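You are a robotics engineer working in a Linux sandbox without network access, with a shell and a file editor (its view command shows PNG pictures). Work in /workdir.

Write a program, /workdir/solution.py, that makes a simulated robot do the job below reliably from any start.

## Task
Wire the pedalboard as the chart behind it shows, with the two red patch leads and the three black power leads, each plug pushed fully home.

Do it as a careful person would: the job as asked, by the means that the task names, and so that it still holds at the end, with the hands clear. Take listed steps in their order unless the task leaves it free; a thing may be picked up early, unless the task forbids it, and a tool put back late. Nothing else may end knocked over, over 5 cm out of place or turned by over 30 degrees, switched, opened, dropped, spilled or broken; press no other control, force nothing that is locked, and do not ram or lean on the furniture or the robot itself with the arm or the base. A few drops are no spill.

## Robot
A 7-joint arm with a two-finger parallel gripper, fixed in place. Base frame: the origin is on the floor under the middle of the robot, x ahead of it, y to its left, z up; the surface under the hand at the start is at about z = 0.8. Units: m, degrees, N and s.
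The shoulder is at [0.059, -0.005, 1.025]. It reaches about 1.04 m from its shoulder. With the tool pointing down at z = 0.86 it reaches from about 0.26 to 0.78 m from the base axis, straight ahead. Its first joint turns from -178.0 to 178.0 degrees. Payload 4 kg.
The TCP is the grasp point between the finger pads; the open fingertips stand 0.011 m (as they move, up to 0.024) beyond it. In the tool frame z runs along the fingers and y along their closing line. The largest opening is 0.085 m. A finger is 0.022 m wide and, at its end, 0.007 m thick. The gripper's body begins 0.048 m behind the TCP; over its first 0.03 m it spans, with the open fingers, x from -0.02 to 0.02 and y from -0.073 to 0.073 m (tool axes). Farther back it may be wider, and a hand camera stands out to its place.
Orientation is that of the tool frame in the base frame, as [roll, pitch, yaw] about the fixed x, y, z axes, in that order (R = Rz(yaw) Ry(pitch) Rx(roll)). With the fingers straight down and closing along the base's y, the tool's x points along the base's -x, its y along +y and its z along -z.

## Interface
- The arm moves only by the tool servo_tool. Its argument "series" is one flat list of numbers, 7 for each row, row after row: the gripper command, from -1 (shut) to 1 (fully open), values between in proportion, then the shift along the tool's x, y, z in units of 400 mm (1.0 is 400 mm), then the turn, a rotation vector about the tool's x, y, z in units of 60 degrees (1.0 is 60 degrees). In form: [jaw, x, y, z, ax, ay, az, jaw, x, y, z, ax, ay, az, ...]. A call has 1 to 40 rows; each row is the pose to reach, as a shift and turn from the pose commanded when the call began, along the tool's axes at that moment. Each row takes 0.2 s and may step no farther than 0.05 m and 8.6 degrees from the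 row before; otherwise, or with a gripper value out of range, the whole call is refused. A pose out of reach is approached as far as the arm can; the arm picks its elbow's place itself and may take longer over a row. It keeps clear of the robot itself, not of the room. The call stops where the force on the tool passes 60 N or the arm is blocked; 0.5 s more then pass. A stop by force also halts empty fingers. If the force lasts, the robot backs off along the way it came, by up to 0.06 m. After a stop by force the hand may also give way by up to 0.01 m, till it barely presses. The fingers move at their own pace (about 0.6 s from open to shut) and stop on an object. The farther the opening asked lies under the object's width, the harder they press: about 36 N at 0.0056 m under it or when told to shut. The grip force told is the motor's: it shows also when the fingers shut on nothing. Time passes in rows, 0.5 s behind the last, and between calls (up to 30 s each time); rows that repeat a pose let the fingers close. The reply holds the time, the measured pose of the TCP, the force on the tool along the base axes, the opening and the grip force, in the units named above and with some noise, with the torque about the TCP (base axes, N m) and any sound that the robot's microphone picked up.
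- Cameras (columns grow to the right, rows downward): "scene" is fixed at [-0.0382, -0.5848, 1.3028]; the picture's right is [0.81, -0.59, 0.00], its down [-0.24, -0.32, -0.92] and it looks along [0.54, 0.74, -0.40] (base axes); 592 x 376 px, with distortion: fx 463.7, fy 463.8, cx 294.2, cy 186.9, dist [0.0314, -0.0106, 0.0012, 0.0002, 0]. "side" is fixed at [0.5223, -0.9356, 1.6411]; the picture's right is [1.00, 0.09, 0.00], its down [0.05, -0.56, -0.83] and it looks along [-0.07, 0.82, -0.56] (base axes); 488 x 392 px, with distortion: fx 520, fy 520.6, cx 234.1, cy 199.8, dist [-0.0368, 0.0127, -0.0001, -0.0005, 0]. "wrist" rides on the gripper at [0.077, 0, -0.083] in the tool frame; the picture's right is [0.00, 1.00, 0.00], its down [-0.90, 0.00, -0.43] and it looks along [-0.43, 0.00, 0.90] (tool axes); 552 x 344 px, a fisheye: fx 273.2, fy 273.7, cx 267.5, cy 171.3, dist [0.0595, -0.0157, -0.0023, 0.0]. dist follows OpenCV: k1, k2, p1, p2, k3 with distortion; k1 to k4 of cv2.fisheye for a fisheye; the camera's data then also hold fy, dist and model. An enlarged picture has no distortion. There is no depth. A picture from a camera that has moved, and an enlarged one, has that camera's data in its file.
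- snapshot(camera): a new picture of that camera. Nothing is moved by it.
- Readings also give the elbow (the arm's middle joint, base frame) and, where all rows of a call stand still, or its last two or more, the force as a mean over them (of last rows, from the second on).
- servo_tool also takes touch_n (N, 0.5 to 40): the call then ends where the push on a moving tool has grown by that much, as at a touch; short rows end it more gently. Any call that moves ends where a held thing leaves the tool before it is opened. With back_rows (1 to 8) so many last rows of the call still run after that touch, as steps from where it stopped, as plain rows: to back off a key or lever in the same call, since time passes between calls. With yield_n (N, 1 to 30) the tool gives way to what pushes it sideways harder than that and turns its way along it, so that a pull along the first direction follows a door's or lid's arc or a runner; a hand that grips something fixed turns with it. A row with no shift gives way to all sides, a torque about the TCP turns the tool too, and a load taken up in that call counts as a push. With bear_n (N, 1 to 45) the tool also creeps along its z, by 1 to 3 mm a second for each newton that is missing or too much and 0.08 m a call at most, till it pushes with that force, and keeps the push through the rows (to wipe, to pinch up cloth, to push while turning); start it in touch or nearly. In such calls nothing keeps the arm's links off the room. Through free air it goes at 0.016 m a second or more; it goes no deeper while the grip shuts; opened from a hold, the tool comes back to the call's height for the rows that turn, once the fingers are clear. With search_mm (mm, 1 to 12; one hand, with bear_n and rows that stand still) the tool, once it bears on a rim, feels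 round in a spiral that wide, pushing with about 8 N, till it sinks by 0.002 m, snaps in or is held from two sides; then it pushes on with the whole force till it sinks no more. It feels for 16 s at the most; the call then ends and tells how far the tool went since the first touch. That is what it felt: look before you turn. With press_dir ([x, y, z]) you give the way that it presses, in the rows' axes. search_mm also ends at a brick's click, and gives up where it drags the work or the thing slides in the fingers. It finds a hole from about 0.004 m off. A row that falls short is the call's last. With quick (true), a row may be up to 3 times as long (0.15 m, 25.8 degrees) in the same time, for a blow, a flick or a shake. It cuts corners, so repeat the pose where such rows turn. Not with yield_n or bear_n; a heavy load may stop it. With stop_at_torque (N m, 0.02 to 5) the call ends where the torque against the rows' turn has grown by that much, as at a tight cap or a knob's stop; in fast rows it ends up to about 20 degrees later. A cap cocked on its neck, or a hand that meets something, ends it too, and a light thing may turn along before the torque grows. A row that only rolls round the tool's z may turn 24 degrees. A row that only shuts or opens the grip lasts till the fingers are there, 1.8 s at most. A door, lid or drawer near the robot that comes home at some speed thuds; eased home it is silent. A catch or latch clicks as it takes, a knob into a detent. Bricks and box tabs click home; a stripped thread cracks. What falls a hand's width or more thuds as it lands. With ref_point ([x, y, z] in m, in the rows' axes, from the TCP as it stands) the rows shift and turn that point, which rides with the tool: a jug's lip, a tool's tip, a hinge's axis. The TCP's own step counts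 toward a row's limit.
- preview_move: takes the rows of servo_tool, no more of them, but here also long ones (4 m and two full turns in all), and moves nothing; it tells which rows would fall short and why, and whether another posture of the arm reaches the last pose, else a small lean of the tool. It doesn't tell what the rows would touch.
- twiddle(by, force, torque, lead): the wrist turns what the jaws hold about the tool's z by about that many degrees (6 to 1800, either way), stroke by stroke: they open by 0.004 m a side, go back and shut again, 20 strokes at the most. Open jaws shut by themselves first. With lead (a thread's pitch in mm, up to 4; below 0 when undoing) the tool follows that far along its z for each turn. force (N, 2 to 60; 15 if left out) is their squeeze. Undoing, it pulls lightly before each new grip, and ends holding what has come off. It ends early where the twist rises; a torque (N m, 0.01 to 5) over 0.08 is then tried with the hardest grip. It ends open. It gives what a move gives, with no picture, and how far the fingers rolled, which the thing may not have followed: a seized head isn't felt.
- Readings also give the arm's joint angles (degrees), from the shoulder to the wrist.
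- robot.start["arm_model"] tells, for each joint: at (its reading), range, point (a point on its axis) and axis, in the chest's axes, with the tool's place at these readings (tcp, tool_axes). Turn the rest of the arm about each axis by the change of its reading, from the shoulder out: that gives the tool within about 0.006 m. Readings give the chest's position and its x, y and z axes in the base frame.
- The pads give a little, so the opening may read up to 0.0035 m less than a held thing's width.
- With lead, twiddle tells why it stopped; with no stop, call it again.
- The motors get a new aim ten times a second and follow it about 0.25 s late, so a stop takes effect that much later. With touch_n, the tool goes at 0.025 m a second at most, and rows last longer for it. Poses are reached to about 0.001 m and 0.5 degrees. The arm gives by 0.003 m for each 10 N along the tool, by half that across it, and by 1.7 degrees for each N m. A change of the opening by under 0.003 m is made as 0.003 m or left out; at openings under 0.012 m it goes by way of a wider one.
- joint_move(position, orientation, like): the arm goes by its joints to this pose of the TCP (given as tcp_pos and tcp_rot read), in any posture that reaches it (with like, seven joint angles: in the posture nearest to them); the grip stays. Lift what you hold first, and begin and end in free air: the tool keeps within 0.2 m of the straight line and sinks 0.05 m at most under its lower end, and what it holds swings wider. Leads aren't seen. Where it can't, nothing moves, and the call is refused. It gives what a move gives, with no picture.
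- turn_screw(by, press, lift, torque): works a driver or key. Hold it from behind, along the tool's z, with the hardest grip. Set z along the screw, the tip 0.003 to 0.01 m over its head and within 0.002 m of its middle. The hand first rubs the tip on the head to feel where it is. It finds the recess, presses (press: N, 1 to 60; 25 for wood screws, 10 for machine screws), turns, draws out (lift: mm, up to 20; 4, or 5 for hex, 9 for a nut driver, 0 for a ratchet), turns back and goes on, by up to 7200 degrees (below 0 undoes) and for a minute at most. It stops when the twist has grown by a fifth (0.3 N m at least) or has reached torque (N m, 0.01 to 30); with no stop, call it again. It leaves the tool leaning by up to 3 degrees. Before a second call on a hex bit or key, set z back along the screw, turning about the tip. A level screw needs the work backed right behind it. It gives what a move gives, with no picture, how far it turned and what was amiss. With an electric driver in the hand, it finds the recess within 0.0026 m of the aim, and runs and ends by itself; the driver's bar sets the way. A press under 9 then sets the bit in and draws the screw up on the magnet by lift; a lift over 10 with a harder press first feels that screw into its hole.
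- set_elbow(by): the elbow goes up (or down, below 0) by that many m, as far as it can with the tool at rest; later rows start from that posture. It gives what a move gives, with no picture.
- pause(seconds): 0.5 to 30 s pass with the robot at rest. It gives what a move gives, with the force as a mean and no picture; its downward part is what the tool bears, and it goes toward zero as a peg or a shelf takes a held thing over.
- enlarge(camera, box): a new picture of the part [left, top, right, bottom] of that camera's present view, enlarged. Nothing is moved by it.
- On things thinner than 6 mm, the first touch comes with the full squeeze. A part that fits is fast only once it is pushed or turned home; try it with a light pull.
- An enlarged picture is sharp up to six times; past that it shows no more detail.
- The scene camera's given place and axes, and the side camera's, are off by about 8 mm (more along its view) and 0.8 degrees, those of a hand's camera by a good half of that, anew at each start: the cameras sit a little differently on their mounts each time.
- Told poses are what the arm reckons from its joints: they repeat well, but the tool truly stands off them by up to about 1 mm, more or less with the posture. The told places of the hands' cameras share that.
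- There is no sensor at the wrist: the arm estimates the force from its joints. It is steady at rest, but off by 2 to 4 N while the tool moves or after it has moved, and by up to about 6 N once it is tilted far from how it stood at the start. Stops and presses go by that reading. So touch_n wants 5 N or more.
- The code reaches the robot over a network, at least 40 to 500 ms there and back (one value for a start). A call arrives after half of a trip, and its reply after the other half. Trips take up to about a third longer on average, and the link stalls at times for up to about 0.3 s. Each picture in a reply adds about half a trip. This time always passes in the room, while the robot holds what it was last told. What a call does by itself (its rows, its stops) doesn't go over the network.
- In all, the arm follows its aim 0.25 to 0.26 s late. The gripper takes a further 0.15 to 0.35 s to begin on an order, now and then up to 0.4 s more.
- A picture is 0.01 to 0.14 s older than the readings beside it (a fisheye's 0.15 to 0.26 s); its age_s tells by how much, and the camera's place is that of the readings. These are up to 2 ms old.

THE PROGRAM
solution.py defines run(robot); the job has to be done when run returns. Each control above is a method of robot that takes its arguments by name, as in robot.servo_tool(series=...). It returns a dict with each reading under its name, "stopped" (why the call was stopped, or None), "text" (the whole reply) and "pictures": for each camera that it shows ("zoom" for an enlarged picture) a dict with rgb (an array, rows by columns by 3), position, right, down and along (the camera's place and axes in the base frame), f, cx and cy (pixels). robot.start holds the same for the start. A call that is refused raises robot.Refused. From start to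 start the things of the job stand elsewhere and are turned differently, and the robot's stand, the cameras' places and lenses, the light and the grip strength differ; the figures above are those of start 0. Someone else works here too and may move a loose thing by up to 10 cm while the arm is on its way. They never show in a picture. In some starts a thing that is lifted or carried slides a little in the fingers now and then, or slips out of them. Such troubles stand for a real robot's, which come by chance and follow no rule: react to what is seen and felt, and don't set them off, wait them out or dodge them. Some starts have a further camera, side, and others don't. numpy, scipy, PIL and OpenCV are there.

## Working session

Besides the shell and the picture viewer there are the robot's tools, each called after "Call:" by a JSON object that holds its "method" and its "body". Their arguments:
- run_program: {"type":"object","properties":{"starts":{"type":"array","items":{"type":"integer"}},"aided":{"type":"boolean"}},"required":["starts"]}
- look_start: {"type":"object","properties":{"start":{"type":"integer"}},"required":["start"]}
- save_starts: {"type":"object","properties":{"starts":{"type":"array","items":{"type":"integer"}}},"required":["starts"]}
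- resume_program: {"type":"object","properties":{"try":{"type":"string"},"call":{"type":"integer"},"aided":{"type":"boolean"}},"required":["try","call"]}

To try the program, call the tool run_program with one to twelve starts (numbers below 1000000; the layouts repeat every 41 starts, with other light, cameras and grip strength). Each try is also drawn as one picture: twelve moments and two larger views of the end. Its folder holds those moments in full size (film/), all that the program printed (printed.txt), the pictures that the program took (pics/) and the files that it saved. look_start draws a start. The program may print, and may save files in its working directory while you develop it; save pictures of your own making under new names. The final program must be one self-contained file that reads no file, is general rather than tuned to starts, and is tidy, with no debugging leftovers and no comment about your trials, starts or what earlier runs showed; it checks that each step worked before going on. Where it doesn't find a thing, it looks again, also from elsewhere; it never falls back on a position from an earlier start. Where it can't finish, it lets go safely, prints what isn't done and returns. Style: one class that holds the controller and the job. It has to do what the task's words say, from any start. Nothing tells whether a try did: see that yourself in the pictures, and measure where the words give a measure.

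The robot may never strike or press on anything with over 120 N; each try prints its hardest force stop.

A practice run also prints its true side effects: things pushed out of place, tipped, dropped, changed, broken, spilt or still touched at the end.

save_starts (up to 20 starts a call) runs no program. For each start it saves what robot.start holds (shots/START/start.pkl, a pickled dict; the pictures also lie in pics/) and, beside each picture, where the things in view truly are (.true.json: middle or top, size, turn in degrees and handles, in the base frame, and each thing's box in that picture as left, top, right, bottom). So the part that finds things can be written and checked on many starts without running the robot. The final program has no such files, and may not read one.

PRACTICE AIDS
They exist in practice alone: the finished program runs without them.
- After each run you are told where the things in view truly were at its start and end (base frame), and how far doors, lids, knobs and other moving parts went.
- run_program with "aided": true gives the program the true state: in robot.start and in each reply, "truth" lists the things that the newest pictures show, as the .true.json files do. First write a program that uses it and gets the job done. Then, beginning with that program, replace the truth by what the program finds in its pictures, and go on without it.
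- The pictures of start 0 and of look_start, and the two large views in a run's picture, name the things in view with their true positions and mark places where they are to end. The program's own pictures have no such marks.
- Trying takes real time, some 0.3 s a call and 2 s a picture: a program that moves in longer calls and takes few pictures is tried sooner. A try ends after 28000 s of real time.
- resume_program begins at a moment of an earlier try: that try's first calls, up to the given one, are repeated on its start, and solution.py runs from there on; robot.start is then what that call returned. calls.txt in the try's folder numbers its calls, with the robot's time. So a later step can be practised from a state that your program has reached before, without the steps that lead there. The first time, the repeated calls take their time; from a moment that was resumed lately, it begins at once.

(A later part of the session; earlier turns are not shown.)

```bash
cd /workdir; cat src/00_head.py src/10_motion.py src/20_camera.py
```

```text
"""Wires a pedalboard as the chart behind it shows.

Lengths are in metres and angles in degrees. A pose is [x, y, z, heading, tilt, roll] in the base
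frame: heading is the way a held plug points (the hand camera rides behind it), tilt swings the
fingers toward the heading and roll turns them about it. The board frame has its origin on the table
under the middle of the socket faces, x into the pedals and y to the left.
"""
from itertools import combinations, product
from types import SimpleNamespace

import cv2
import numpy as np
from scipy.optimize import least_squares
from scipy.spatial.transform import Rotation

FINGERS_DOWN = np.diag([-1.0, 1.0, -1.0])
UP = np.array([0.0, 0.0, 1.0])

# The pedalboard, from left to right.
SOCKET_NAMES = ['TUNER IN', 'TUNER 9V', 'TUNER OUT', 'DRIVE IN', 'DRIVE 9V', 'DRIVE OUT',
                'POWER 1', 'POWER 2', 'POWER 3', 'ECHO IN', 'ECHO 9V', 'ECHO OUT']
SOCKET_Y = np.array([0.2302, 0.1995, 0.1688, 0.1057, 0.0750, 0.0443,
                     -0.0274, -0.0622, -0.0970, -0.1688, -0.1995, -0.2302])
SOCKET_COLOUR = ['red', 'black', 'red'] * 2 + ['black'] * 3 + ['red', 'black', 'red']
SOCKET_HEIGHT = 0.049
BOARD_HALF_LENGTH = 0.265
PEDALS_HALF_LENGTH = 0.252
BOARD_DEPTH = 0.12
TABLE_DEPTH = 0.235
TABLE_WIDTH = 0.795
TABLE_LIP = 0.017
WALL_X = 0.16
SIDE_WALL_GAP = 0.1

# The plugs: lengths from the tip backward, the diameters, and the rim of the matching socket.
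PLUGS = {
    'red': SimpleNamespace(shaft=0.030, body=0.030, boot=0.010, width=0.014, boot_widths=(0.0084, 0.0060),
                           cable=0.005, rim=0.0037, grip=0.049, grip_shifts=(0, -0.002, 0.004), bow=0.17,
                           contrast=0.6, push=19),
    'black': SimpleNamespace(shaft=0.0095, body=0.0245, boot=0.010, width=0.011, boot_widths=(0.0084, 0.0060),
                             cable=0.0036, rim=0.0032, grip=0.028, grip_shifts=(0, -0.003, 0.003), bow=0.12,
                             contrast=0.25, push=13),
}

CABLE_LENGTH = 0.345
FULL_OPENING = 0.085
FINGER_REACH = 0.0242
FINGER_WIDTH = 0.022
ARM_REACH = 0.728
WRIST_TO_TCP = 0.3095
TRAVEL_HEIGHT = 0.13
FREE_HEIGHT = 0.24
CLEAR_HEIGHT = 0.09
FAR_STANDOFF = 0.055
STANDOFF = 0.02
PULL_LIMIT = 7.0
MOST_TRIES = 20


class Unfinished(Exception):
    """The job can't be carried on."""


class PedalboardWiring:
    """The controller and the job."""

    def __init__(self, robot):
        self.robot = robot
        self.pose = np.zeros(6)
        self.snapped = False
        self.note(robot.start)
        self.aim = self.pose
        self.jaw = 1.0
        self.table = 0.8
        self.board = np.zeros(3)
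        self.wrist = robot.start['pictures']['wrist']
        self.wrist_place = self.axes.T @ (np.array(self.wrist['position']) - self.pose[:3])
        self.wrist_axes = self.axes.T @ self.camera_axes(self.wrist)
        self.wrist_error = np.zeros(6)
        self.seam = None
        self.board_look = None
        self.board_in_doubt = False
        self.chart = []
        self.filled = {}
        self.remembered = []
        self.bad_spots = []
        self.tried_spots = []
        self.cleared = []
        self.reseated = []

    # ------------------------------------------------------------------ moving

    @staticmethod
    def rotation(pose):
        angles = [pose[3], -pose[4], pose[5]]
        return Rotation.from_euler('ZYX', angles, degrees=True).as_matrix() @ FINGERS_DOWN

    @staticmethod
    def direction(heading):
        return np.array([np.cos(np.radians(heading)), np.sin(np.radians(heading)), 0.0])

    @staticmethod
    def wrap(angle, middle=0.0):
        return (angle - middle + 180.0) % 360.0 - 180.0 + middle

    def note(self, reply):
        """Takes the readings of a reply over."""
        self.reading = reply
        self.snapped |= 'snap' in str(reply.get('heard'))
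        self.axes = Rotation.from_euler('xyz', reply['tcp_rot'], degrees=True).as_matrix()
        yaw, pitch, roll = Rotation.from_matrix(self.axes @ FINGERS_DOWN).as_euler('ZYX', degrees=True)
        self.pose = np.array([*reply['tcp_pos'], self.wrap(yaw, self.pose[3]), -pitch, roll])

    def servo(self, poses, **options):
        """One call of the servo, with a row for each pose."""
        series, axes = [], self.rotation(self.aim)
        for pose in poses:
            shift = axes.T @ (pose[:3] - self.aim[:3])
            turn = Rotation.from_matrix(axes.T @ self.rotation(pose)).as_rotvec(degrees=True)
            series += [self.jaw, *(shift / 0.4), *(turn / 60.0)]
        reply = self.robot.servo_tool(series=[float(value) for value in series], **options)
        self.pose[3] = (self.pose[3] + poses[-1][3]) / 2
        self.note(reply)
        # The commanded pose isn't told. After a free move it lies between the one asked and the one reached.
        free = not reply['stopped'] and np.linalg.norm(self.pose[:3] - poses[-1][:3]) < 0.002
        self.aim = 0.6 * poses[-1] + 0.4 * self.pose if free else self.pose
        return reply

    def move(self, *waypoints, step=0.04, turn=7.5, **options):
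        """Goes through the waypoints in straight lines and tells whether it arrived."""
        poses, last = [], self.aim
        for waypoint in waypoints:
            change = np.asarray(waypoint, float) - last
            count = max(1, int(np.ceil(max(np.linalg.norm(change[:3]) / step,
                                           np.linalg.norm(change[3:]) / turn))))
            poses += [last + change * (k + 1) / count for k in range(count)]
            last = poses[-1]
        poses += [last] * (1 if options else 4)
        while poses:
            count = 1
            while count < min(40, len(poses)) and abs(poses[count][3] - self.pose[3]) < 150:
                count += 1
            part, poses = poses[:count], poses[count:]
            reply = self.servo(part, **options)
            if reply['stopped'] or not self.is_at(part[-1]):
                return False
        return True

    def is_at(self, pose):
        return (np.linalg.norm(self.pose[:3] - pose[:3]) < 0.006
                and np.abs(self.pose[3:] - pose[3:]).max() < 3.0)

    def set_opening(self, opening):
        """Sets the opening that the next move asks for."""
        self.jaw = float(np.clip(2 * opening / FULL_OPENING - 1, -1, 1))

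    def tool_for(self, joints):
        """The tool's position and axes at the given joint angles."""
        model = self.robot.start['arm_model']
        turn, shift = np.eye(3), np.zeros(3)
        for axis, point, at, angle in zip(model['axis'], model['point'], model['at'], joints):
            step = Rotation.from_rotvec(np.multiply(axis, angle - at), degrees=True).as_matrix()
            shift = shift + turn @ (point - step @ point)
            turn = turn @ step
        position = turn @ model['tcp'] + shift + self.robot.start['chest position']
        return position, turn @ np.transpose(model['tool_axes'])

    def take_posture(self, joints, pose=None):
        """Goes by the joints to a posture, or to a pose in the posture nearest to it."""
        position, axes = self.tool_for(joints) if pose is None else (pose[:3], self.rotation(pose))
        try:
            reply = self.robot.joint_move(
                position=[float(value) for value in position],
                orientation=Rotation.from_matrix(axes).as_euler('xyz', degrees=True).tolist(),
                like=[float(angle) for angle in joints])
        except self.robot.Refused:
            return False
        self.pose[3] = self.board[2]
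        self.note(reply)
        self.aim = self.pose
        return not reply['stopped'] and np.linalg.norm(self.pose[:3] - position) < 0.02

    def bearing(self, point):
        """The way to a point as seen from the arm's first joint."""
        offset = point[:2] - self.shoulder()[:2]
        return np.degrees(np.arctan2(offset[1], offset[0]))

    def shoulder(self):
        points, chest = self.robot.start['arm_model']['point'], self.robot.start['chest position']
        return np.array([points[0][0], points[0][1], points[1][2]]) + chest

    def turn_wrist_over(self, bearing):
        """Folds the arm so that the wrist can turn over, which brings the camera behind the fingers."""
        joints = self.reading['joint angles']
        folded = [bearing, -18, 0, 126, 0, 20, np.clip(joints[6], -150, 150)]
        if not self.take_posture(folded):
            self.take_posture(np.add(joints, folded) / 2)
            self.take_posture(folded)
        if not self.look_ahead(bearing):
            raise Unfinished('the wrist could not be turned over')

    def look_ahead(self, bearing):
        """Raises the hand so that its camera sees the table and the wall behind it."""
        return self.take_posture([bearing, -20, 0, 122, -165, -16, -14])

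    def take_working_posture(self, pose):
        """Goes to a pose with the elbow on the right, where the hand can turn far both ways."""
        joints = [self.bearing(pose) - 48, 26, -72, 91, -155, -81, -26]
        if not self.take_posture(joints, pose):
            if not (self.take_posture(joints) and self.move(pose)):
                raise Unfinished('the arm could not take its working posture')

    def to_base(self, point, board=None):
        """Board coordinates to base coordinates."""
        x, y, heading = self.board if board is None else board
        turn = Rotation.from_euler('z', heading, degrees=True).as_matrix()
        return np.asarray(point, float) @ turn.T + [x, y, self.table]

    def to_board(self, point):
        turn = Rotation.from_euler('z', self.board[2], degrees=True).as_matrix()
        return (np.asarray(point, float)[..., :3] - [*self.board[:2], self.table]) @ turn

    def board_pose(self, x, y, height, heading=0.0, tilt=0.0):
        return np.array([*self.to_base([x, y, height]), self.board[2] + heading, tilt, 0.0])

    # ------------------------------------------------------------------ cameras

    @staticmethod
    def camera_axes(picture):
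        return np.column_stack([picture['right'], picture['down'], picture['along']])

    def corrected(self, picture, error):
        """The hand camera's picture with the error of its mount taken out."""
        told = picture.get('told', picture)
        axes = self.camera_axes(told)
        right, down, along = (axes @ Rotation.from_rotvec(error[3:]).as_matrix()).T
        return dict(told, told=told, position=told['position'] + axes @ error[:3],
                    right=right, down=down, along=along)

    def project(self, picture, points):
        """The pixels at which points appear."""
        local = (np.asarray(points, float) - picture['position']) @ self.camera_axes(picture)
        x, y, z = np.moveaxis(local, -1, 0)
        if picture.get('model') == 'fisheye':
            radius = np.hypot(x, y) + 1e-12
            angle = np.arctan2(radius, z)
            scale = angle * np.polyval([*picture['dist'][::-1], 1], angle ** 2) / radius
            x, y = x * scale, y * scale
        else:
            x, y = x / np.maximum(z, 1e-3), y / np.maximum(z, 1e-3)
            if 'dist' in picture:
                k1, k2, p1, p2, k3 = picture['dist']
                r2 = np.minimum(x * x + y * y, 1.5)
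                scale = np.polyval([k3, k2, k1, 1], r2)
                x, y = (x * scale + 2 * p1 * x * y + p2 * (r2 + 2 * x * x),
                        y * scale + 2 * p2 * x * y + p1 * (r2 + 2 * y * y))
        return np.stack([picture['f'] * x + picture['cx'],
                         picture.get('fy', picture['f']) * y + picture['cy']], -1)

    def rectify(self, picture, origin, across, down, columns, rows):
        """What a picture shows of a plane, and which part of that plane it covers."""
        grid = (origin + np.arange(columns)[None, :, None] * across
                + np.arange(rows)[:, None, None] * down)
        pixels = self.project(picture, grid).astype(np.float32)
        height, width = picture['rgb'].shape[:2]
        covered = ((pixels > 0.5) & (pixels < [width - 1.5, height - 1.5])).all(-1)
        image = cv2.remap(picture['rgb'], pixels[..., 0], pixels[..., 1], cv2.INTER_LINEAR,
                          borderMode=cv2.BORDER_REPLICATE)
        return image, covered

    def snapshot(self):
        return self.corrected(self.robot.snapshot(camera='wrist')['pictures']['wrist'], self.wrist_error)

    def zoom(self, points):
        """An enlarged picture from the hand camera that takes in the points."""
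        right, down, along = (self.axes @ self.wrist_axes).T
        view = self.corrected(dict(self.wrist, position=self.pose[:3] + self.axes @ self.wrist_place,
                                   right=right, down=down, along=along), self.wrist_error)
        axes = self.camera_axes(view)
        local = (np.asarray(points, float) - view['position']) @ axes
        slopes = local[:, :2] / np.maximum(local[:, 2:], 0.01)
        middle, half = (slopes.min(0) + slopes.max(0)) / 2, np.ptp(slopes, axis=0).max() / 2
        # The box is squared up round its middle, so a flat one through the middle is enough.
        (left, row), (right, other_row) = self.project(view, view['position'] + np.array(
            [[middle[0] - half, middle[1], 1], [middle[0] + half, middle[1], 1]]) @ axes.T)
        height, width = view['rgb'].shape[:2]
        left, row = np.clip(left, 0, width - 40), np.clip((row + other_row) / 2, 10, height - 10)
        box = [int(value) for value in (left, row - 10, np.clip(right, left + 40, width), row + 10)]
        return self.corrected(self.robot.enlarge(camera='wrist', box=box)['pictures']['zoom'], self.wrist_error)

    @staticmethod
    def white_balanced(image):
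        """The image as floats, scaled so that its bright grey parts read one."""
        pixels = image.reshape(-1, 3)[::7].astype(np.float32) + 1
        value = pixels.mean(1)
        grey = (value >= np.percentile(value, 55)) & (np.ptp(pixels, axis=1) < 0.45 * value)
        return image.astype(np.float32) / np.median(pixels[grey] if grey.any() else pixels, axis=0)

    @staticmethod
    def disc(diameter):
        size = max(1, int(round(diameter)) | 1)
        return cv2.getStructuringElement(cv2.MORPH_ELLIPSE, (size, size))
```

```bash
cd /workdir; cat src/30_board.py src/40_chart.py
```

```text
    # ------------------------------------------------------------------ the board

    def colour_patches(self, image, resolution, least_area):
        """The blue and the orange patches of an image, each as [left, top, width, height, area, x, y]."""
        hue, saturation, value = cv2.split(cv2.cvtColor(image, cv2.COLOR_RGB2HSV))
        patches = []
        for low, high, least_saturation in ((195, 245, 0.45), (16, 45, 0.6)):
            mask = (hue > low) & (hue < high) & (saturation > least_saturation) & (value > 0.15)
            kernel = np.ones((int(0.018 / resolution) | 1,) * 2, np.uint8)
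            mask = cv2.morphologyEx(mask.astype(np.uint8), cv2.MORPH_CLOSE, kernel)
            mask = cv2.morphologyEx(mask, cv2.MORPH_OPEN, kernel)
            _, _, stats, middles = cv2.connectedComponentsWithStats(mask)
            patches.append([patch for patch in np.hstack([stats, middles])[1:]
                            if least_area < patch[4] * resolution ** 2 < 0.04])
        return patches

    def board_by_colour(self, picture):
        """The board's rough place, from the blue and the orange pedal, or None."""
        resolution, origin = 0.003, np.array([-1.05, -1.05, self.table + 0.068])
        balanced = dict(picture, rgb=self.white_balanced(picture['rgb']))
        image, covered = self.rectify(balanced, origin, np.array([resolution, 0, 0]),
                                      np.array([0, resolution, 0]), 700, 700)
        blues, oranges = self.colour_patches(image * covered[..., None], resolution, 0.004)
        spacing = SOCKET_Y[4] - SOCKET_Y[10]
        pairs = [(origin[:2] + blue[5:] * resolution, origin[:2] + orange[5:] * resolution)
                 for blue in blues for orange in oranges]
        misfits = [abs(np.linalg.norm(orange - blue) - spacing) for blue, orange in pairs]
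        if not pairs or min(misfits) > 0.06:
            return None
        blue, orange = pairs[np.argmin(misfits)]
        left = (orange - blue) / np.linalg.norm(orange - blue)
        ahead = np.array([left[1], -left[0]])
        middle = (blue + orange) / 2 - left * (SOCKET_Y[4] + SOCKET_Y[10]) / 2 - ahead * 0.05
        return np.array([*middle, np.degrees(np.arctan2(ahead[1], ahead[0]))])

    def socket(self, index, board=None):
        return self.to_base([0, SOCKET_Y[index], SOCKET_HEIGHT], board)

    @staticmethod
    def ring_scores(image, radius):
        """For each pixel, how much it looks like the middle of a dark hole of that radius."""
        grey = cv2.GaussianBlur(np.log(image.astype(np.float32).mean(2) + 10), (0, 0), 1.0)
        gx, gy = cv2.Sobel(grey, cv2.CV_32F, 1, 0) / 8, cv2.Sobel(grey, cv2.CV_32F, 0, 1) / 8
        weight = 1 / (np.hypot(gx, gy) + 0.02)
        reach = int(radius + 4)
        y, x = np.mgrid[-reach:reach + 1, -reach:reach + 1].astype(np.float32)
        distance = np.hypot(x, y) + 1e-6
        ring = np.exp(-(distance - radius) ** 2 / 2)
        ring /= ring.sum() * distance
        return cv2.filter2D(gx * weight, -1, ring * x) + cv2.filter2D(gy * weight, -1, ring * y)

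    def find_sockets(self, picture, sockets, reach):
        """Searches a picture for sockets near their expected places. Gives {socket: pixel}."""
        resolution = 0.0002
        margin, slack = int(0.0065 / resolution), int(0.002 / resolution)
        half = int(reach / resolution) + margin
        across, down = self.direction(self.board[2] - 90) * resolution, -UP * resolution
        scores = {}
        for index in sockets:
            image, covered = self.rectify(picture, self.socket(index) - half * (across + down),
                                          across, down, 2 * half + 1, 2 * half + 1)
            radius = PLUGS[SOCKET_COLOUR[index]].rim / resolution
            scales = (0.93, 1.0, 1.07) if reach > 0.01 else (1.0,)
            scores[index] = np.max([self.ring_scores(image, radius * scale) for scale in scales], 0) * covered
        joint = sum(cv2.dilate(score, self.disc(2 * slack)) + 0.1 * score for score in scores.values())
        best = np.array(cv2.minMaxLoc(joint[margin:-margin, margin:-margin])[3]) + margin
        found = {}
        for index, score in scores.items():
            x, y = best - 2 * slack
            _, peak, _, (dx, dy) = cv2.minMaxLoc(score[y:y + 4 * slack + 1, x:x + 4 * slack + 1])
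            if peak > 0.4:
                near = np.maximum(score[y + dy - 3:y + dy + 4, x + dx - 3:x + dx + 4] - 0.75 * peak, 0)
                middle = np.array([near.sum(0), near.sum(1)]) @ np.arange(-3, 4) / near.sum()
                column, row = middle + [x + dx, y + dy] - half
                found[index] = self.project(picture, self.socket(index) + column * across + row * down)
        return found

    def look_at_sockets(self, sockets, heading=0.0, distance=0.085, height=0.14, reach=0.02):
        """Views neighbouring sockets from the front. Gives a list of (picture, socket, pixel)."""
        x, y, _ = [0, SOCKET_Y[sockets].mean(), 0] - distance * self.direction(heading)
        if not self.move(self.board_pose(x, y, height, heading)):
            return []
        span = np.ptp(SOCKET_Y[sockets]) / 2 + reach + 0.008
        picture = self.zoom(self.to_base([[0, SOCKET_Y[sockets].mean() + side * span, SOCKET_HEIGHT + rise]
                                          for side in (-1, 1) for rise in (-0.025, 0.025)]))
        return [(picture, *item) for item in self.find_sockets(picture, sockets, reach).items()]

    def fit_board(self, sightings, with_camera=False):
        """Fits the board's place, and if asked the camera's mount, to sightings of sockets."""
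        def misfits(values):
            error = values[3:] if with_camera else self.wrist_error
            parts = [(self.project(self.corrected(picture, error), self.socket(index, values[:3])) - pixel)
                     * 0.2 / picture['f'] / 0.0003 for picture, index, pixel in sightings]
            return np.concatenate([*parts, error[:3] / 0.005, error[3:] / 0.01,
                                   [(values[2] - self.board[2]) / 5]])

        start = np.r_[self.board, self.wrist_error if with_camera else []]
        fit = least_squares(misfits, start, loss='soft_l1', x_scale='jac')
        self.board = fit.x[:3]
        if with_camera:
            self.wrist_error = fit.x[3:]
        return np.median(np.linalg.norm(fit.fun[:2 * len(sightings)].reshape(-1, 2), axis=1)) * 0.0003

    def calibrate(self):
        """Measures the board's place and the error of the hand camera's mount together."""
        sightings = []
        views = [(1, 0, 0.085, 0.14), (0, 0, 0.085, 0.14), (1, -35, 0.085, 0.14), (1, 35, 0.085, 0.14),
                 (1, 0, 0.13, 0.22), (2, 0, 0.04, 0.125), (3, -30, 0.085, 0.14), (3, 0, 0.085, 0.14),
                 (3, 30, 0.085, 0.14)]
        for pedal, heading, distance, height in views:
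            sockets = list(range(3 * pedal, 3 * pedal + 3))
            seen = self.look_at_sockets(sockets, heading, distance, height)
            if len(seen) == 3:
                sightings += seen
                self.fit_board(sightings, with_camera=True)
        return len(sightings) >= 18 and self.fit_board(sightings, with_camera=True) < 0.001

    def locate_board(self):
        """Measures the board's place anew, from its free sockets."""
        for heading in (0, 25, -25):
            sightings = []
            for pedal in range(4):
                free = [index for index in range(3 * pedal, 3 * pedal + 3) if index not in self.filled]
                if free:
                    sightings += self.look_at_sockets(free, heading, reach=0.012)
            span = np.ptp(SOCKET_Y[[index for _, index, _ in sightings] or [0]])
            if span > 0.2 and self.fit_board(sightings) < 0.001:
                return
        raise Unfinished('the pedalboard was lost from sight')

    def board_has_moved(self):
        """Tells from the overview whether the board has moved, and if so takes its rough new place."""
        seen = self.board_by_colour(self.snapshot())
        if seen is None:
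            return False
        if self.board_look is None:
            self.board_look = seen - self.board
        change = seen - self.board_look - self.board
        moved = np.hypot(*change[:2]) + BOARD_HALF_LENGTH * abs(np.radians(change[2])) > 0.006
        if moved:
            self.board = self.board + change
        return moved

    # ------------------------------------------------------------------ the chart

    def read_chart(self, picture):
        """The leads that the chart shows, as (colour, socket, socket), or None if they don't add up."""
        resolution = 0.0015
        image, covered = self.rectify(dict(picture, rgb=self.white_balanced(picture['rgb'])),
                                      self.to_base([WALL_X, 0.55, 0.55]),
                                      self.direction(self.board[2] - 90) * resolution,
                                      -UP * resolution, 734, 300)
        blues, oranges = self.colour_patches(image * covered[..., None], resolution, 0.004)
        paper = cv2.morphologyEx(cv2.GaussianBlur(image, (0, 0), 1), cv2.MORPH_CLOSE, np.ones((11, 11)))
        shade = image / (paper + 1e-3)
        for blue in blues:
            for orange in oranges:
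                if blue[5] - orange[5] > 2 * orange[2] and abs(blue[6] - orange[6]) < orange[3] / 3:
                    leads = self.follow_chart_lines(shade, orange, blue)
                    if sorted(lead[0] for lead in leads) == ['black'] * 3 + ['red'] * 2:
                        return leads
        return None

    @staticmethod
    def follow_chart_lines(shade, orange, blue):
        """Follows the line under each socket of the chart down to its corner and pairs the corners."""
        ink = (shade[..., 1] < 0.68).astype(np.uint8)
        upright = cv2.morphologyEx(ink, cv2.MORPH_OPEN, np.ones((7, 1)))
        thick_ink = cv2.dilate(ink, np.ones((7, 1)))
        feet = [np.array([box[0] + box[2] / 2, box[1] + box[3]]) for box in (orange, blue)]
        corners = {}
        for index, y in enumerate(SOCKET_Y):
            share = (SOCKET_Y[4] - y) / (SOCKET_Y[4] - SOCKET_Y[10])
            column, top = (feet[0] + share * (feet[1] - feet[0]) + [0, 5]).astype(int)
            if not 8 <= column < ink.shape[1] - 8:
                return []
            line, gap, reach = [], 0, 7
            for row in range(top, len(ink)):
                hits = np.flatnonzero(upright[row, column - reach:column + reach + 1])
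                if len(hits):
                    column, gap, reach = column - reach + int(hits.mean() + 0.5), 0, 2
                    line.append((row, column))
                elif (gap := gap + 1) > 12:
                    break
            if len(line) >= 6 and line[0][0] < top + 8:
                red, green, _ = np.median(shade[tuple(np.transpose(line))], axis=0)
                corners[index] = ('red' if red > green + 0.2 else 'black', np.array(line[-1]) - [1, 0])
        leads = []
        for first, second in combinations(corners, 2):
            (colour, start), (other_colour, end) = corners[first], corners[second]
            along = np.linspace(start, end, 100).round().astype(int)
            if (colour == other_colour == SOCKET_COLOUR[first] == SOCKET_COLOUR[second]
                    and abs(start[0] - end[0]) < 4 + 0.05 * abs(start[1] - end[1])
                    and thick_ink[tuple(along.T)].mean() > 0.8):
                leads.append((colour, first, second))
        ends = sorted(index for lead in leads for index in lead[1:])
        return leads if ends == sorted(corners) else []
```

```bash
cd /workdir; cat src/50_leads.py
```

```text
    # ------------------------------------------------------------------ seeing the leads

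    def table_view(self, pictures, middle, heading, size, resolution):
        """Pictures from one place laid onto a level plane, with soft masks of the red and black things."""
        across, down = self.direction(heading - 90) * resolution, -self.direction(heading) * resolution
        columns, rows = (int(side / resolution) for side in size)
        origin = middle - across * columns / 2 - down * rows / 2
        shade, seen = np.ones((rows, columns, 3), np.float32), np.zeros((rows, columns), bool)
        window = int(0.032 / resolution) | 1
        for picture in pictures:
            image, covered = self.rectify(picture, origin, across, down, columns, rows)
            image = cv2.GaussianBlur(image.astype(np.float32) + 2, (0, 0), 0.6)
            ground = cv2.morphologyEx(cv2.blur(image, (3, 3)), cv2.MORPH_CLOSE, np.ones((window, window)))
            shade[covered] = (image / cv2.blur(ground, (5, 5)))[covered]
            seen |= covered
        view = SimpleNamespace(origin=origin, across=across, down=down, resolution=resolution,
                               eye=pictures[0]['position'], shade=shade.mean(2))
        if self.seam is None:
            self.seam = self.centred(pictures, *self.find_seam(view))
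        red, green, blue = cv2.split(shade)
        redness = np.clip(((red - (green + blue) / 2) / (red + (green + blue) / 2 + 0.1) - 0.12) / 0.2, 0, 1)
        blackness = np.clip((0.72 - view.shade) / 0.3, 0, 1) * (1 - redness)
        inside = self.inside_seam(self.view_points(view, np.mgrid[:columns, :rows].T))
        blackness = np.where(np.abs(inside) < 0.006,
                             cv2.morphologyEx(blackness, cv2.MORPH_OPEN, self.disc(0.0024 / resolution)), blackness)
        outline = self.view_pixels(view, self.to_base(
            [[x, side * (half + 0.004), z] for x in (-0.003, BOARD_DEPTH) for side in (-1, 1)
             for half, z in ((BOARD_HALF_LENGTH, 0.0), (BOARD_HALF_LENGTH, 0.033), (PEDALS_HALF_LENGTH, 0.08))]))
        view.hidden = (~seen).astype(np.float32)
        cv2.fillConvexPoly(view.hidden, cv2.convexHull(outline.round().astype(np.int32)), 1.0)
        view.mask = {'red': redness * (1 - view.hidden), 'black': blackness * (1 - view.hidden)}
        view.hidden[inside < -TABLE_LIP] = 1
        # Shadows count a little as black, but never as something in the way.
        view.leads = np.maximum(view.mask['red'], view.mask['black'] * np.clip((0.5 - view.shade) / 0.1, 0, 1))
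        return view

    def find_seam(self, view):
        """The dark line along the table's front edge, as a point on it and the way inward."""
        depths, slopes = (grid.reshape(-1, 1) for grid in np.meshgrid(np.arange(0.18, 0.32, 0.0005),
                                                                      np.arange(-0.2, 0.2, 0.002)))
        y = np.linspace(-0.35, 0.35, 71) + 0 * depths
        lines = self.to_base(np.stack([slopes * y - depths, y, 0 * y], -1))
        ridges = cv2.morphologyEx(view.shade, cv2.MORPH_BLACKHAT, np.ones((5, 1)))
        darkness = np.minimum(self.sample(ridges, self.view_pixels(view, lines)), 0.2).mean(1)
        best = darkness.argmax()
        depth, slope = (depths[best, 0], slopes[best, 0]) if darkness[best] > 0.1 else (TABLE_DEPTH, 0.0)
        return self.to_base([-depth, 0, 0]), self.direction(self.board[2] - np.degrees(np.arctan(slope)))

    def centred(self, pictures, point, inward):
        """The seam with its point halfway between the steps in brightness at the table's two ends."""
        left, steps, width = np.cross(UP, inward), np.zeros(1094), round(TABLE_WIDTH / 0.001)
        for picture in pictures:
            image, covered = self.rectify(picture, point + 0.02 * inward - 0.55 * left,
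                                          0.001 * left, 0.002 * inward, 1100, 90)
            grey = np.log(image.mean(2) + 5)
            step = (grey[:, 6:] - grey[:, :-6]) * (covered[:, 6:] & covered[:, :-6])
            steps = np.maximum(steps, np.abs(np.median(step, axis=0)))
        steps = np.convolve(steps, np.ones(9), 'same')
        right_end = 0.001 * (steps[width:] * steps[:-width]).argmax() - 0.547
        return point + (right_end + TABLE_WIDTH / 2) * left, inward

    def inside_seam(self, points):
        return (points - self.seam[0]) @ self.seam[1]

    def inside_ends(self, points):
        return TABLE_WIDTH / 2 - np.abs((points - self.seam[0]) @ np.cross(UP, self.seam[1]))

    @staticmethod
    def view_pixels(view, points):
        """Where points appear in a table view."""
        rays = np.asarray(points, float) - view.eye
        hits = view.eye + rays * (view.origin[2] - view.eye[2]) / rays[..., 2:]
        return (hits - view.origin) @ np.column_stack([view.across, view.down]) / view.resolution ** 2

    @staticmethod
    def view_points(view, pixels):
        return view.origin + np.asarray(pixels, float) @ np.array([view.across, view.down])

    @staticmethod
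    def sample(image, pixels):
        flat = pixels.reshape(-1, pixels.shape[-2], 2).astype(np.float32)
        values = [cv2.remap(image, part[..., 0], part[..., 1], cv2.INTER_LINEAR)
                  for part in np.array_split(flat, 1 + len(flat) // 30000)]
        return np.concatenate(values).reshape(pixels.shape[:-1])

    def plug_scores(self, view, colour, middles, headings):
        """How well a plug fits the view, for each given middle of its body and heading."""
        shape = PLUGS[colour]
        own, black = view.mask[colour], view.mask['black']
        either = np.maximum(own, 0.8 * view.mask['black' if colour == 'red' else 'red'])
        ahead = np.stack([np.cos(np.radians(headings)), np.sin(np.radians(headings)), 0 * headings], -1)
        left = np.cross(UP, ahead)
        slant = (middles - view.eye) / (view.eye[2] - middles[:, 2:])
        # A round body seen at a slant looks wider and longer.
        wider = np.hypot(1, (slant * left).sum(1))[:, None]
        longer = np.abs((slant * ahead).sum(1))[:, None]
        half, radius, margin = shape.body / 2, shape.width / 2, 0.0011

        def mean(mask, along, aside):
            along, aside = np.broadcast_arrays(along + 0 * wider, aside + 0 * wider)
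            points = middles[:, None] + along[..., None] * ahead[:, None] + aside[..., None] * left[:, None]
            return self.sample(mask, self.view_pixels(view, points)).mean(1)

        flank = np.tile(np.linspace(-0.85, 0.85, 7), 2) * half
        sides = np.repeat([-1, 1], 7)
        shoulders = np.array([-0.8, -0.7, 0.7, 0.8]) * radius
        end = half + 0.66 * radius * longer
        body = mean(either, flank, sides * (radius * wider - margin))
        core = mean(own, flank, sides * radius * 0.35)
        flanks = mean(own, flank, sides * (radius * wider + margin))
        front = mean(either, end - margin, shoulders * wider) - mean(own, end + margin, shoulders * wider)
        rear = mean(either, margin - end, shoulders * wider) - mean(own, -end - 2 * margin, shoulders * wider)
        boot = mean(black, -half - np.linspace(0.4, 0.8, 4) * shape.boot, 0)
        cable = mean(either, -half - shape.boot - np.linspace(0.002, 0.008, 4), 0)
        beyond = mean(own, half + np.linspace(0.004, 0.02, 8), 0)
        return (0.3 * body + 0.2 * core - 0.35 * flanks + 0.16 * front + 0.08 * rear
                + 0.14 * boot + 0.12 * cable - 0.15 * beyond)

    def fit_plug(self, view, colour, middle, heading, reach, swing):
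        """The best fitting plug within `reach` of a point and `swing` degrees of a heading."""
        step, angle_step = 0.0015, 7.5
        while step > 0.0001:
            offsets = np.arange(-round(reach / step), round(reach / step) + 1) * step
            angles = np.arange(-round(swing / angle_step), round(swing / angle_step) + 1) * angle_step
            x, y, angle = (grid.ravel() for grid in np.meshgrid(offsets, offsets, angles))
            middles = middle + np.column_stack([x, y, 0 * x])
            scores = self.plug_scores(view, colour, middles, heading + angle)
            best = scores.argmax()
            middle, heading = middles[best], heading + angle[best]
            reach, swing, step, angle_step = step, angle_step, step / 3, angle_step / 3
        return SimpleNamespace(colour=colour, middle=middle, heading=heading, pitch=0.0, score=scores[best])

    def find_plugs(self, view, colour):
        """The plugs of a colour that lie on the table."""
        solid = cv2.morphologyEx((view.mask[colour] > 0.5).astype(np.uint8), cv2.MORPH_CLOSE, self.disc(3))
        depth = cv2.distanceTransform(solid, cv2.DIST_L2, 5) * view.resolution
        depth = cv2.GaussianBlur(depth, (0, 0), 0.002 / view.resolution) * (1 - view.hidden)
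        fits = []
        while depth.max() > 0.21 * PLUGS[colour].width and len(fits) < 60:
            pixel = cv2.minMaxLoc(depth)[3]
            cv2.circle(depth, pixel, int(0.009 / view.resolution), 0, -1)
            fits.append(self.fit_plug(view, colour, self.view_points(view, pixel), 0.0, 0.006, 180))
        plugs = []
        for fit in sorted(fits, key=lambda fit: -fit.score):
            least = 0.58 if self.inside_seam(fit.middle) > 0.005 else 0.72
            if fit.score > least and not any(self.overlap(fit, plug) for plug in plugs):
                plugs.append(fit)
        return plugs

    def overlap(self, plug, other):
        offset = plug.middle - other.middle
        return (abs(offset @ self.direction(other.heading)) < 0.026
                and abs(offset @ self.direction(other.heading + 90)) < 0.008)

    def along_plug(self, plug, distance):
        """The point of a plug's axis that lies so far behind its tip."""
        shape, pitch = PLUGS[plug.colour], np.radians(plug.pitch)
        axis = self.direction(plug.heading) * np.cos(pitch) + UP * np.sin(pitch)
        return plug.middle + axis * (shape.shaft + shape.body / 2 - distance)

    def cable_end(self, view, plug):
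        """The pixel at which a plug's cable leaves it, and its way there as an angle in the view."""
        shape = PLUGS[plug.colour]
        front, back = self.view_pixels(view, [plug.middle,
                                              self.along_plug(plug, shape.shaft + shape.body + shape.boot)])
        return back, np.arctan2(*(back - front)[::-1])

    def trace(self, view, plug, others):
        """Follows a plug's cable by a beam search. Gives the cost and the path to each other plug.

        The best path of a cable's length, wherever it ends, becomes the plug's cable for the time being.
        One that leaves the table is taken to hang down there.
        """
        stride = 0.006 / view.resolution
        other_colour = 'black' if plug.colour == 'red' else 'red'
        cable = np.max([view.mask[plug.colour], 0.7 * view.mask[other_colour], 0.6 * view.hidden], 0)
        cable = np.minimum(cv2.GaussianBlur(cable, (0, 0), 0.0008 / view.resolution) / 0.8, 1)
        turns = np.radians([0, 5, -5, 11, -11, 19, -19, 30, -30, 44, -44])
        ends = [self.cable_end(view, other) for other in others]
        start, way = self.cable_end(view, plug)
        paths, ways, costs = start[None, None], np.array([way]), np.zeros(1)
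        best, hanging = [(np.inf, None)] * len(others), (np.inf, None)
        for count in range(1, 72):
            parents = np.repeat(np.arange(len(ways)), len(turns))
            ways = (ways[:, None] + turns).ravel()
            steps = stride * np.column_stack([np.cos(ways), np.sin(ways)])
            points = paths[parents, -1, None] + steps[:, None] * np.array([[0.33], [0.67], [1]])
            costs = (costs[:, None] + 2 * turns ** 2).ravel() + 1.5 * (1 - self.sample(cable, points)).mean(1)
            cells = np.column_stack([points[:, -1] * 5 / stride, ways % (2 * np.pi) / 0.15]).round()
            order = costs.argsort()
            keep = order[np.sort(np.unique(cells[order] @ [1e6, 1e2, 1], return_index=True)[1])[:900]]
            paths = np.concatenate([paths[parents[keep]], points[keep, -1:]], 1)
            ways, costs = ways[keep], costs[keep]
            over = np.flatnonzero(self.inside_seam(self.view_points(view, paths[:, -1])) < -TABLE_LIP)
            if count < 58 and len(over) and costs[over[0]] < hanging[0]:
                hanging = costs[over[0]], self.view_points(view, paths[over[0]])
            if count == 58:
                plug.cable = self.view_points(view, paths[0])
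                if hanging[0] < costs[0] + 0.5:
                    beyond = 0.006 * np.arange(1, 60 - len(hanging[1]))[:, None] * self.seam[1]
                    plug.cable = np.vstack([hanging[1], hanging[1][-1] - beyond])
            for index, (end, end_way) in enumerate(ends):
                misses = np.linalg.norm(paths[:, -1] - end, axis=1) / stride
                totals = (costs + 2 * np.maximum(misses - 0.6, 0) + 3 * (1 + np.cos(ways - end_way))
                          + 0.5 * max(abs(count - 59) - 6, 0))
                if totals.min() < best[index][0]:
                    best[index] = (totals.min(), self.view_points(view, paths[totals.argmin()]))
        plug.hanging = hanging
        return best

    def pair_up(self, view, plugs):
        """Gives each plug the partner at its cable's other end, and that cable's path, or None."""
        traces = [self.trace(view, plug, plugs) for plug in plugs]
        for first, second in combinations(range(len(plugs)), 2):
            # Two cables that leave the table may be one that hangs over the edge.
            (cost, path), (other_cost, other_path) = plugs[first].hanging, plugs[second].hanging
            if cost + other_cost + 4 < traces[first][second][0]:
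                rest = 60 - len(path) - len(other_path)
                if 0.006 * (rest + 3) > np.linalg.norm(path[-1] - other_path[-1]) and 0 < rest < 30:
                    bend = np.linspace(path[-1], other_path[-1], rest + 2)[1:-1] - 0.006 * self.seam[1]
                    traces[first][second] = cost + other_cost + 4, np.vstack([path, bend, other_path[::-1]])

        def pair_cost(first, second):
            cost = min(traces[first][second][0], traces[second][first][0], 30)
            leads = plugs[first].lead, plugs[second].lead
            cost += 20 * sum(max(0.74 - plugs[index].score, 0) for index in (first, second))
            return cost if None in leads else cost - 3 if leads[0] == leads[1] else cost + 8

        def cheapest(rest):
            if not rest:
                return 0.0, []
            first, options = rest[0], []
            for second in rest:
                cost, pairs = cheapest([index for index in rest if index not in (first, second)])
                if second == first:
                    options.append((cost + np.clip(80 * (plugs[first].score - 0.6), 0, 20), pairs))
                else:
                    options.append((cost + pair_cost(first, second), pairs + [(first, second)]))
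            return min(options)

        for plug in plugs:
            plug.partner = None
        for first, second in cheapest(list(range(len(plugs))))[1]:
            (cost, path), (back_cost, back_path) = traces[first][second], traces[second][first]
            path = path if cost < back_cost else back_path[::-1]
            plugs[first].partner, plugs[second].partner = plugs[second], plugs[first]
            # A path that is far too short means that the cable was lost from sight.
            if len(path) > 40:
                plugs[first].cable, plugs[second].cable = path, path[::-1]

    def guess_partner(self, plug):
        """Gives a plug the partner that must lie hidden at the end of its cable."""
        shape, way = PLUGS[plug.colour], plug.cable[-1] - plug.cable[-4]
        heading = np.degrees(np.arctan2(way[1], way[0]))
        middle = plug.cable[-1] + (shape.boot + shape.body / 2) * self.direction(heading)
        plug.partner = SimpleNamespace(colour=plug.colour, middle=middle, heading=heading, pitch=0.0, score=0.0,
                                       partner=plug, cable=plug.cable[::-1])
        return plug.partner

    def plug_outline(self, plug, eye):
        """Points of a plug's outline as seen from behind and above: their places, outward ways and parts."""
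        shape = PLUGS[plug.colour]
        tip = self.along_plug(plug, 0)
        axis = tip - self.along_plug(plug, 1)
        side = np.cross(plug.middle - eye, axis)
        side /= np.linalg.norm(side)
        top = np.cross(side, axis)
        top *= np.sign(top @ (eye - plug.middle))
        radius, back = shape.width / 2, shape.shaft + shape.body
        outline = []
        for sign in (-1, 1):
            for distance in np.linspace(shape.shaft + 0.002, back - 0.002, 12):
                outline.append((tip - distance * axis + sign * radius * side, sign * side, 'flank'))
            for share in np.linspace(0.5, 0.85, 5):
                width = np.interp(share, (0, 1), shape.boot_widths)
                outline.append((tip - (back + share * shape.boot) * axis + sign * width / 2 * side,
                                sign * side, 'boot'))
        for angle in np.radians(np.linspace(-40, 40, 9)):
            rim = (radius - 0.0003) * (np.sin(angle) * side + np.cos(angle) * top)
            outline.append((tip - (shape.shaft + 0.0003) * axis + rim, axis, 'front'))
        return [np.array(column) for column in zip(*outline)]

    def find_edges(self, picture, plug, reach):
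        """Where a plug's outline lies in a picture: pixels, their outward ways per metre, and which are clear."""
        points, outward, parts = self.plug_outline(plug, picture['position'])
        pixels = self.project(picture, points)
        ways = (self.project(picture, points + 0.001 * outward) - pixels) / 0.001
        red, green, _ = cv2.split(cv2.GaussianBlur(picture['rgb'].astype(np.float32), (0, 0), 1.0))
        offsets = np.arange(-reach, reach, 0.00005)
        probes = pixels[:, None] + offsets[:, None] * ways[:, None]
        profiles = self.sample(-np.sqrt(red / np.percentile(red, 80)), probes)
        if plug.colour == 'red':
            profiles[parts != 'boot'] = self.sample((red - green) / (red + green + 40), probes)[parts != 'boot']
        drops = profiles[:, :-10] - profiles[:, 10:]
        peaks = drops.max(1, keepdims=True)
        near = np.abs(np.arange(drops.shape[1]) - drops.argmax(1)[:, None]) < 8
        weights = np.maximum(drops - 0.6 * peaks, 0) * near + 1e-9
        found = weights @ offsets[5:-5] / weights.sum(1)
        return pixels + found[:, None] * ways, ways, peaks[:, 0] > 0.1, parts

    @staticmethod
    def shifted(plug, change):
        """A plug moved by x, y, z, heading and pitch."""
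        return SimpleNamespace(colour=plug.colour, middle=plug.middle + change[:3],
                               heading=plug.heading + change[3], pitch=plug.pitch + change[4])

    def fit_outline(self, pictures, plug):
        """Fits a plug's place in space to its edges in the pictures."""
        for reach in (0.0025, 0.0012):
            edges = [self.find_edges(picture, plug, reach) for picture in pictures]

            def misfits(change):
                trial, parts = self.shifted(plug, change), [change / [0.01, 0.01, 0.01, 10, 10]]
                for picture, (pixels, ways, clear, _) in zip(pictures, edges):
                    misses = self.project(picture, self.plug_outline(trial, picture['position'])[0]) - pixels
                    parts.append(((misses * ways).sum(1) / (ways * ways).sum(1))[clear] / 0.0001)
                return np.concatenate(parts)

            fit = least_squares(misfits, np.zeros(5), loss='soft_l1', x_scale=[0.001, 0.001, 0.001, 1, 1])
            plug = self.shifted(plug, fit.x)
        plug.support = np.sum(np.abs(fit.fun[5:]) < 2.5) / sum(len(edge[0]) for edge in edges)
        return plug
```

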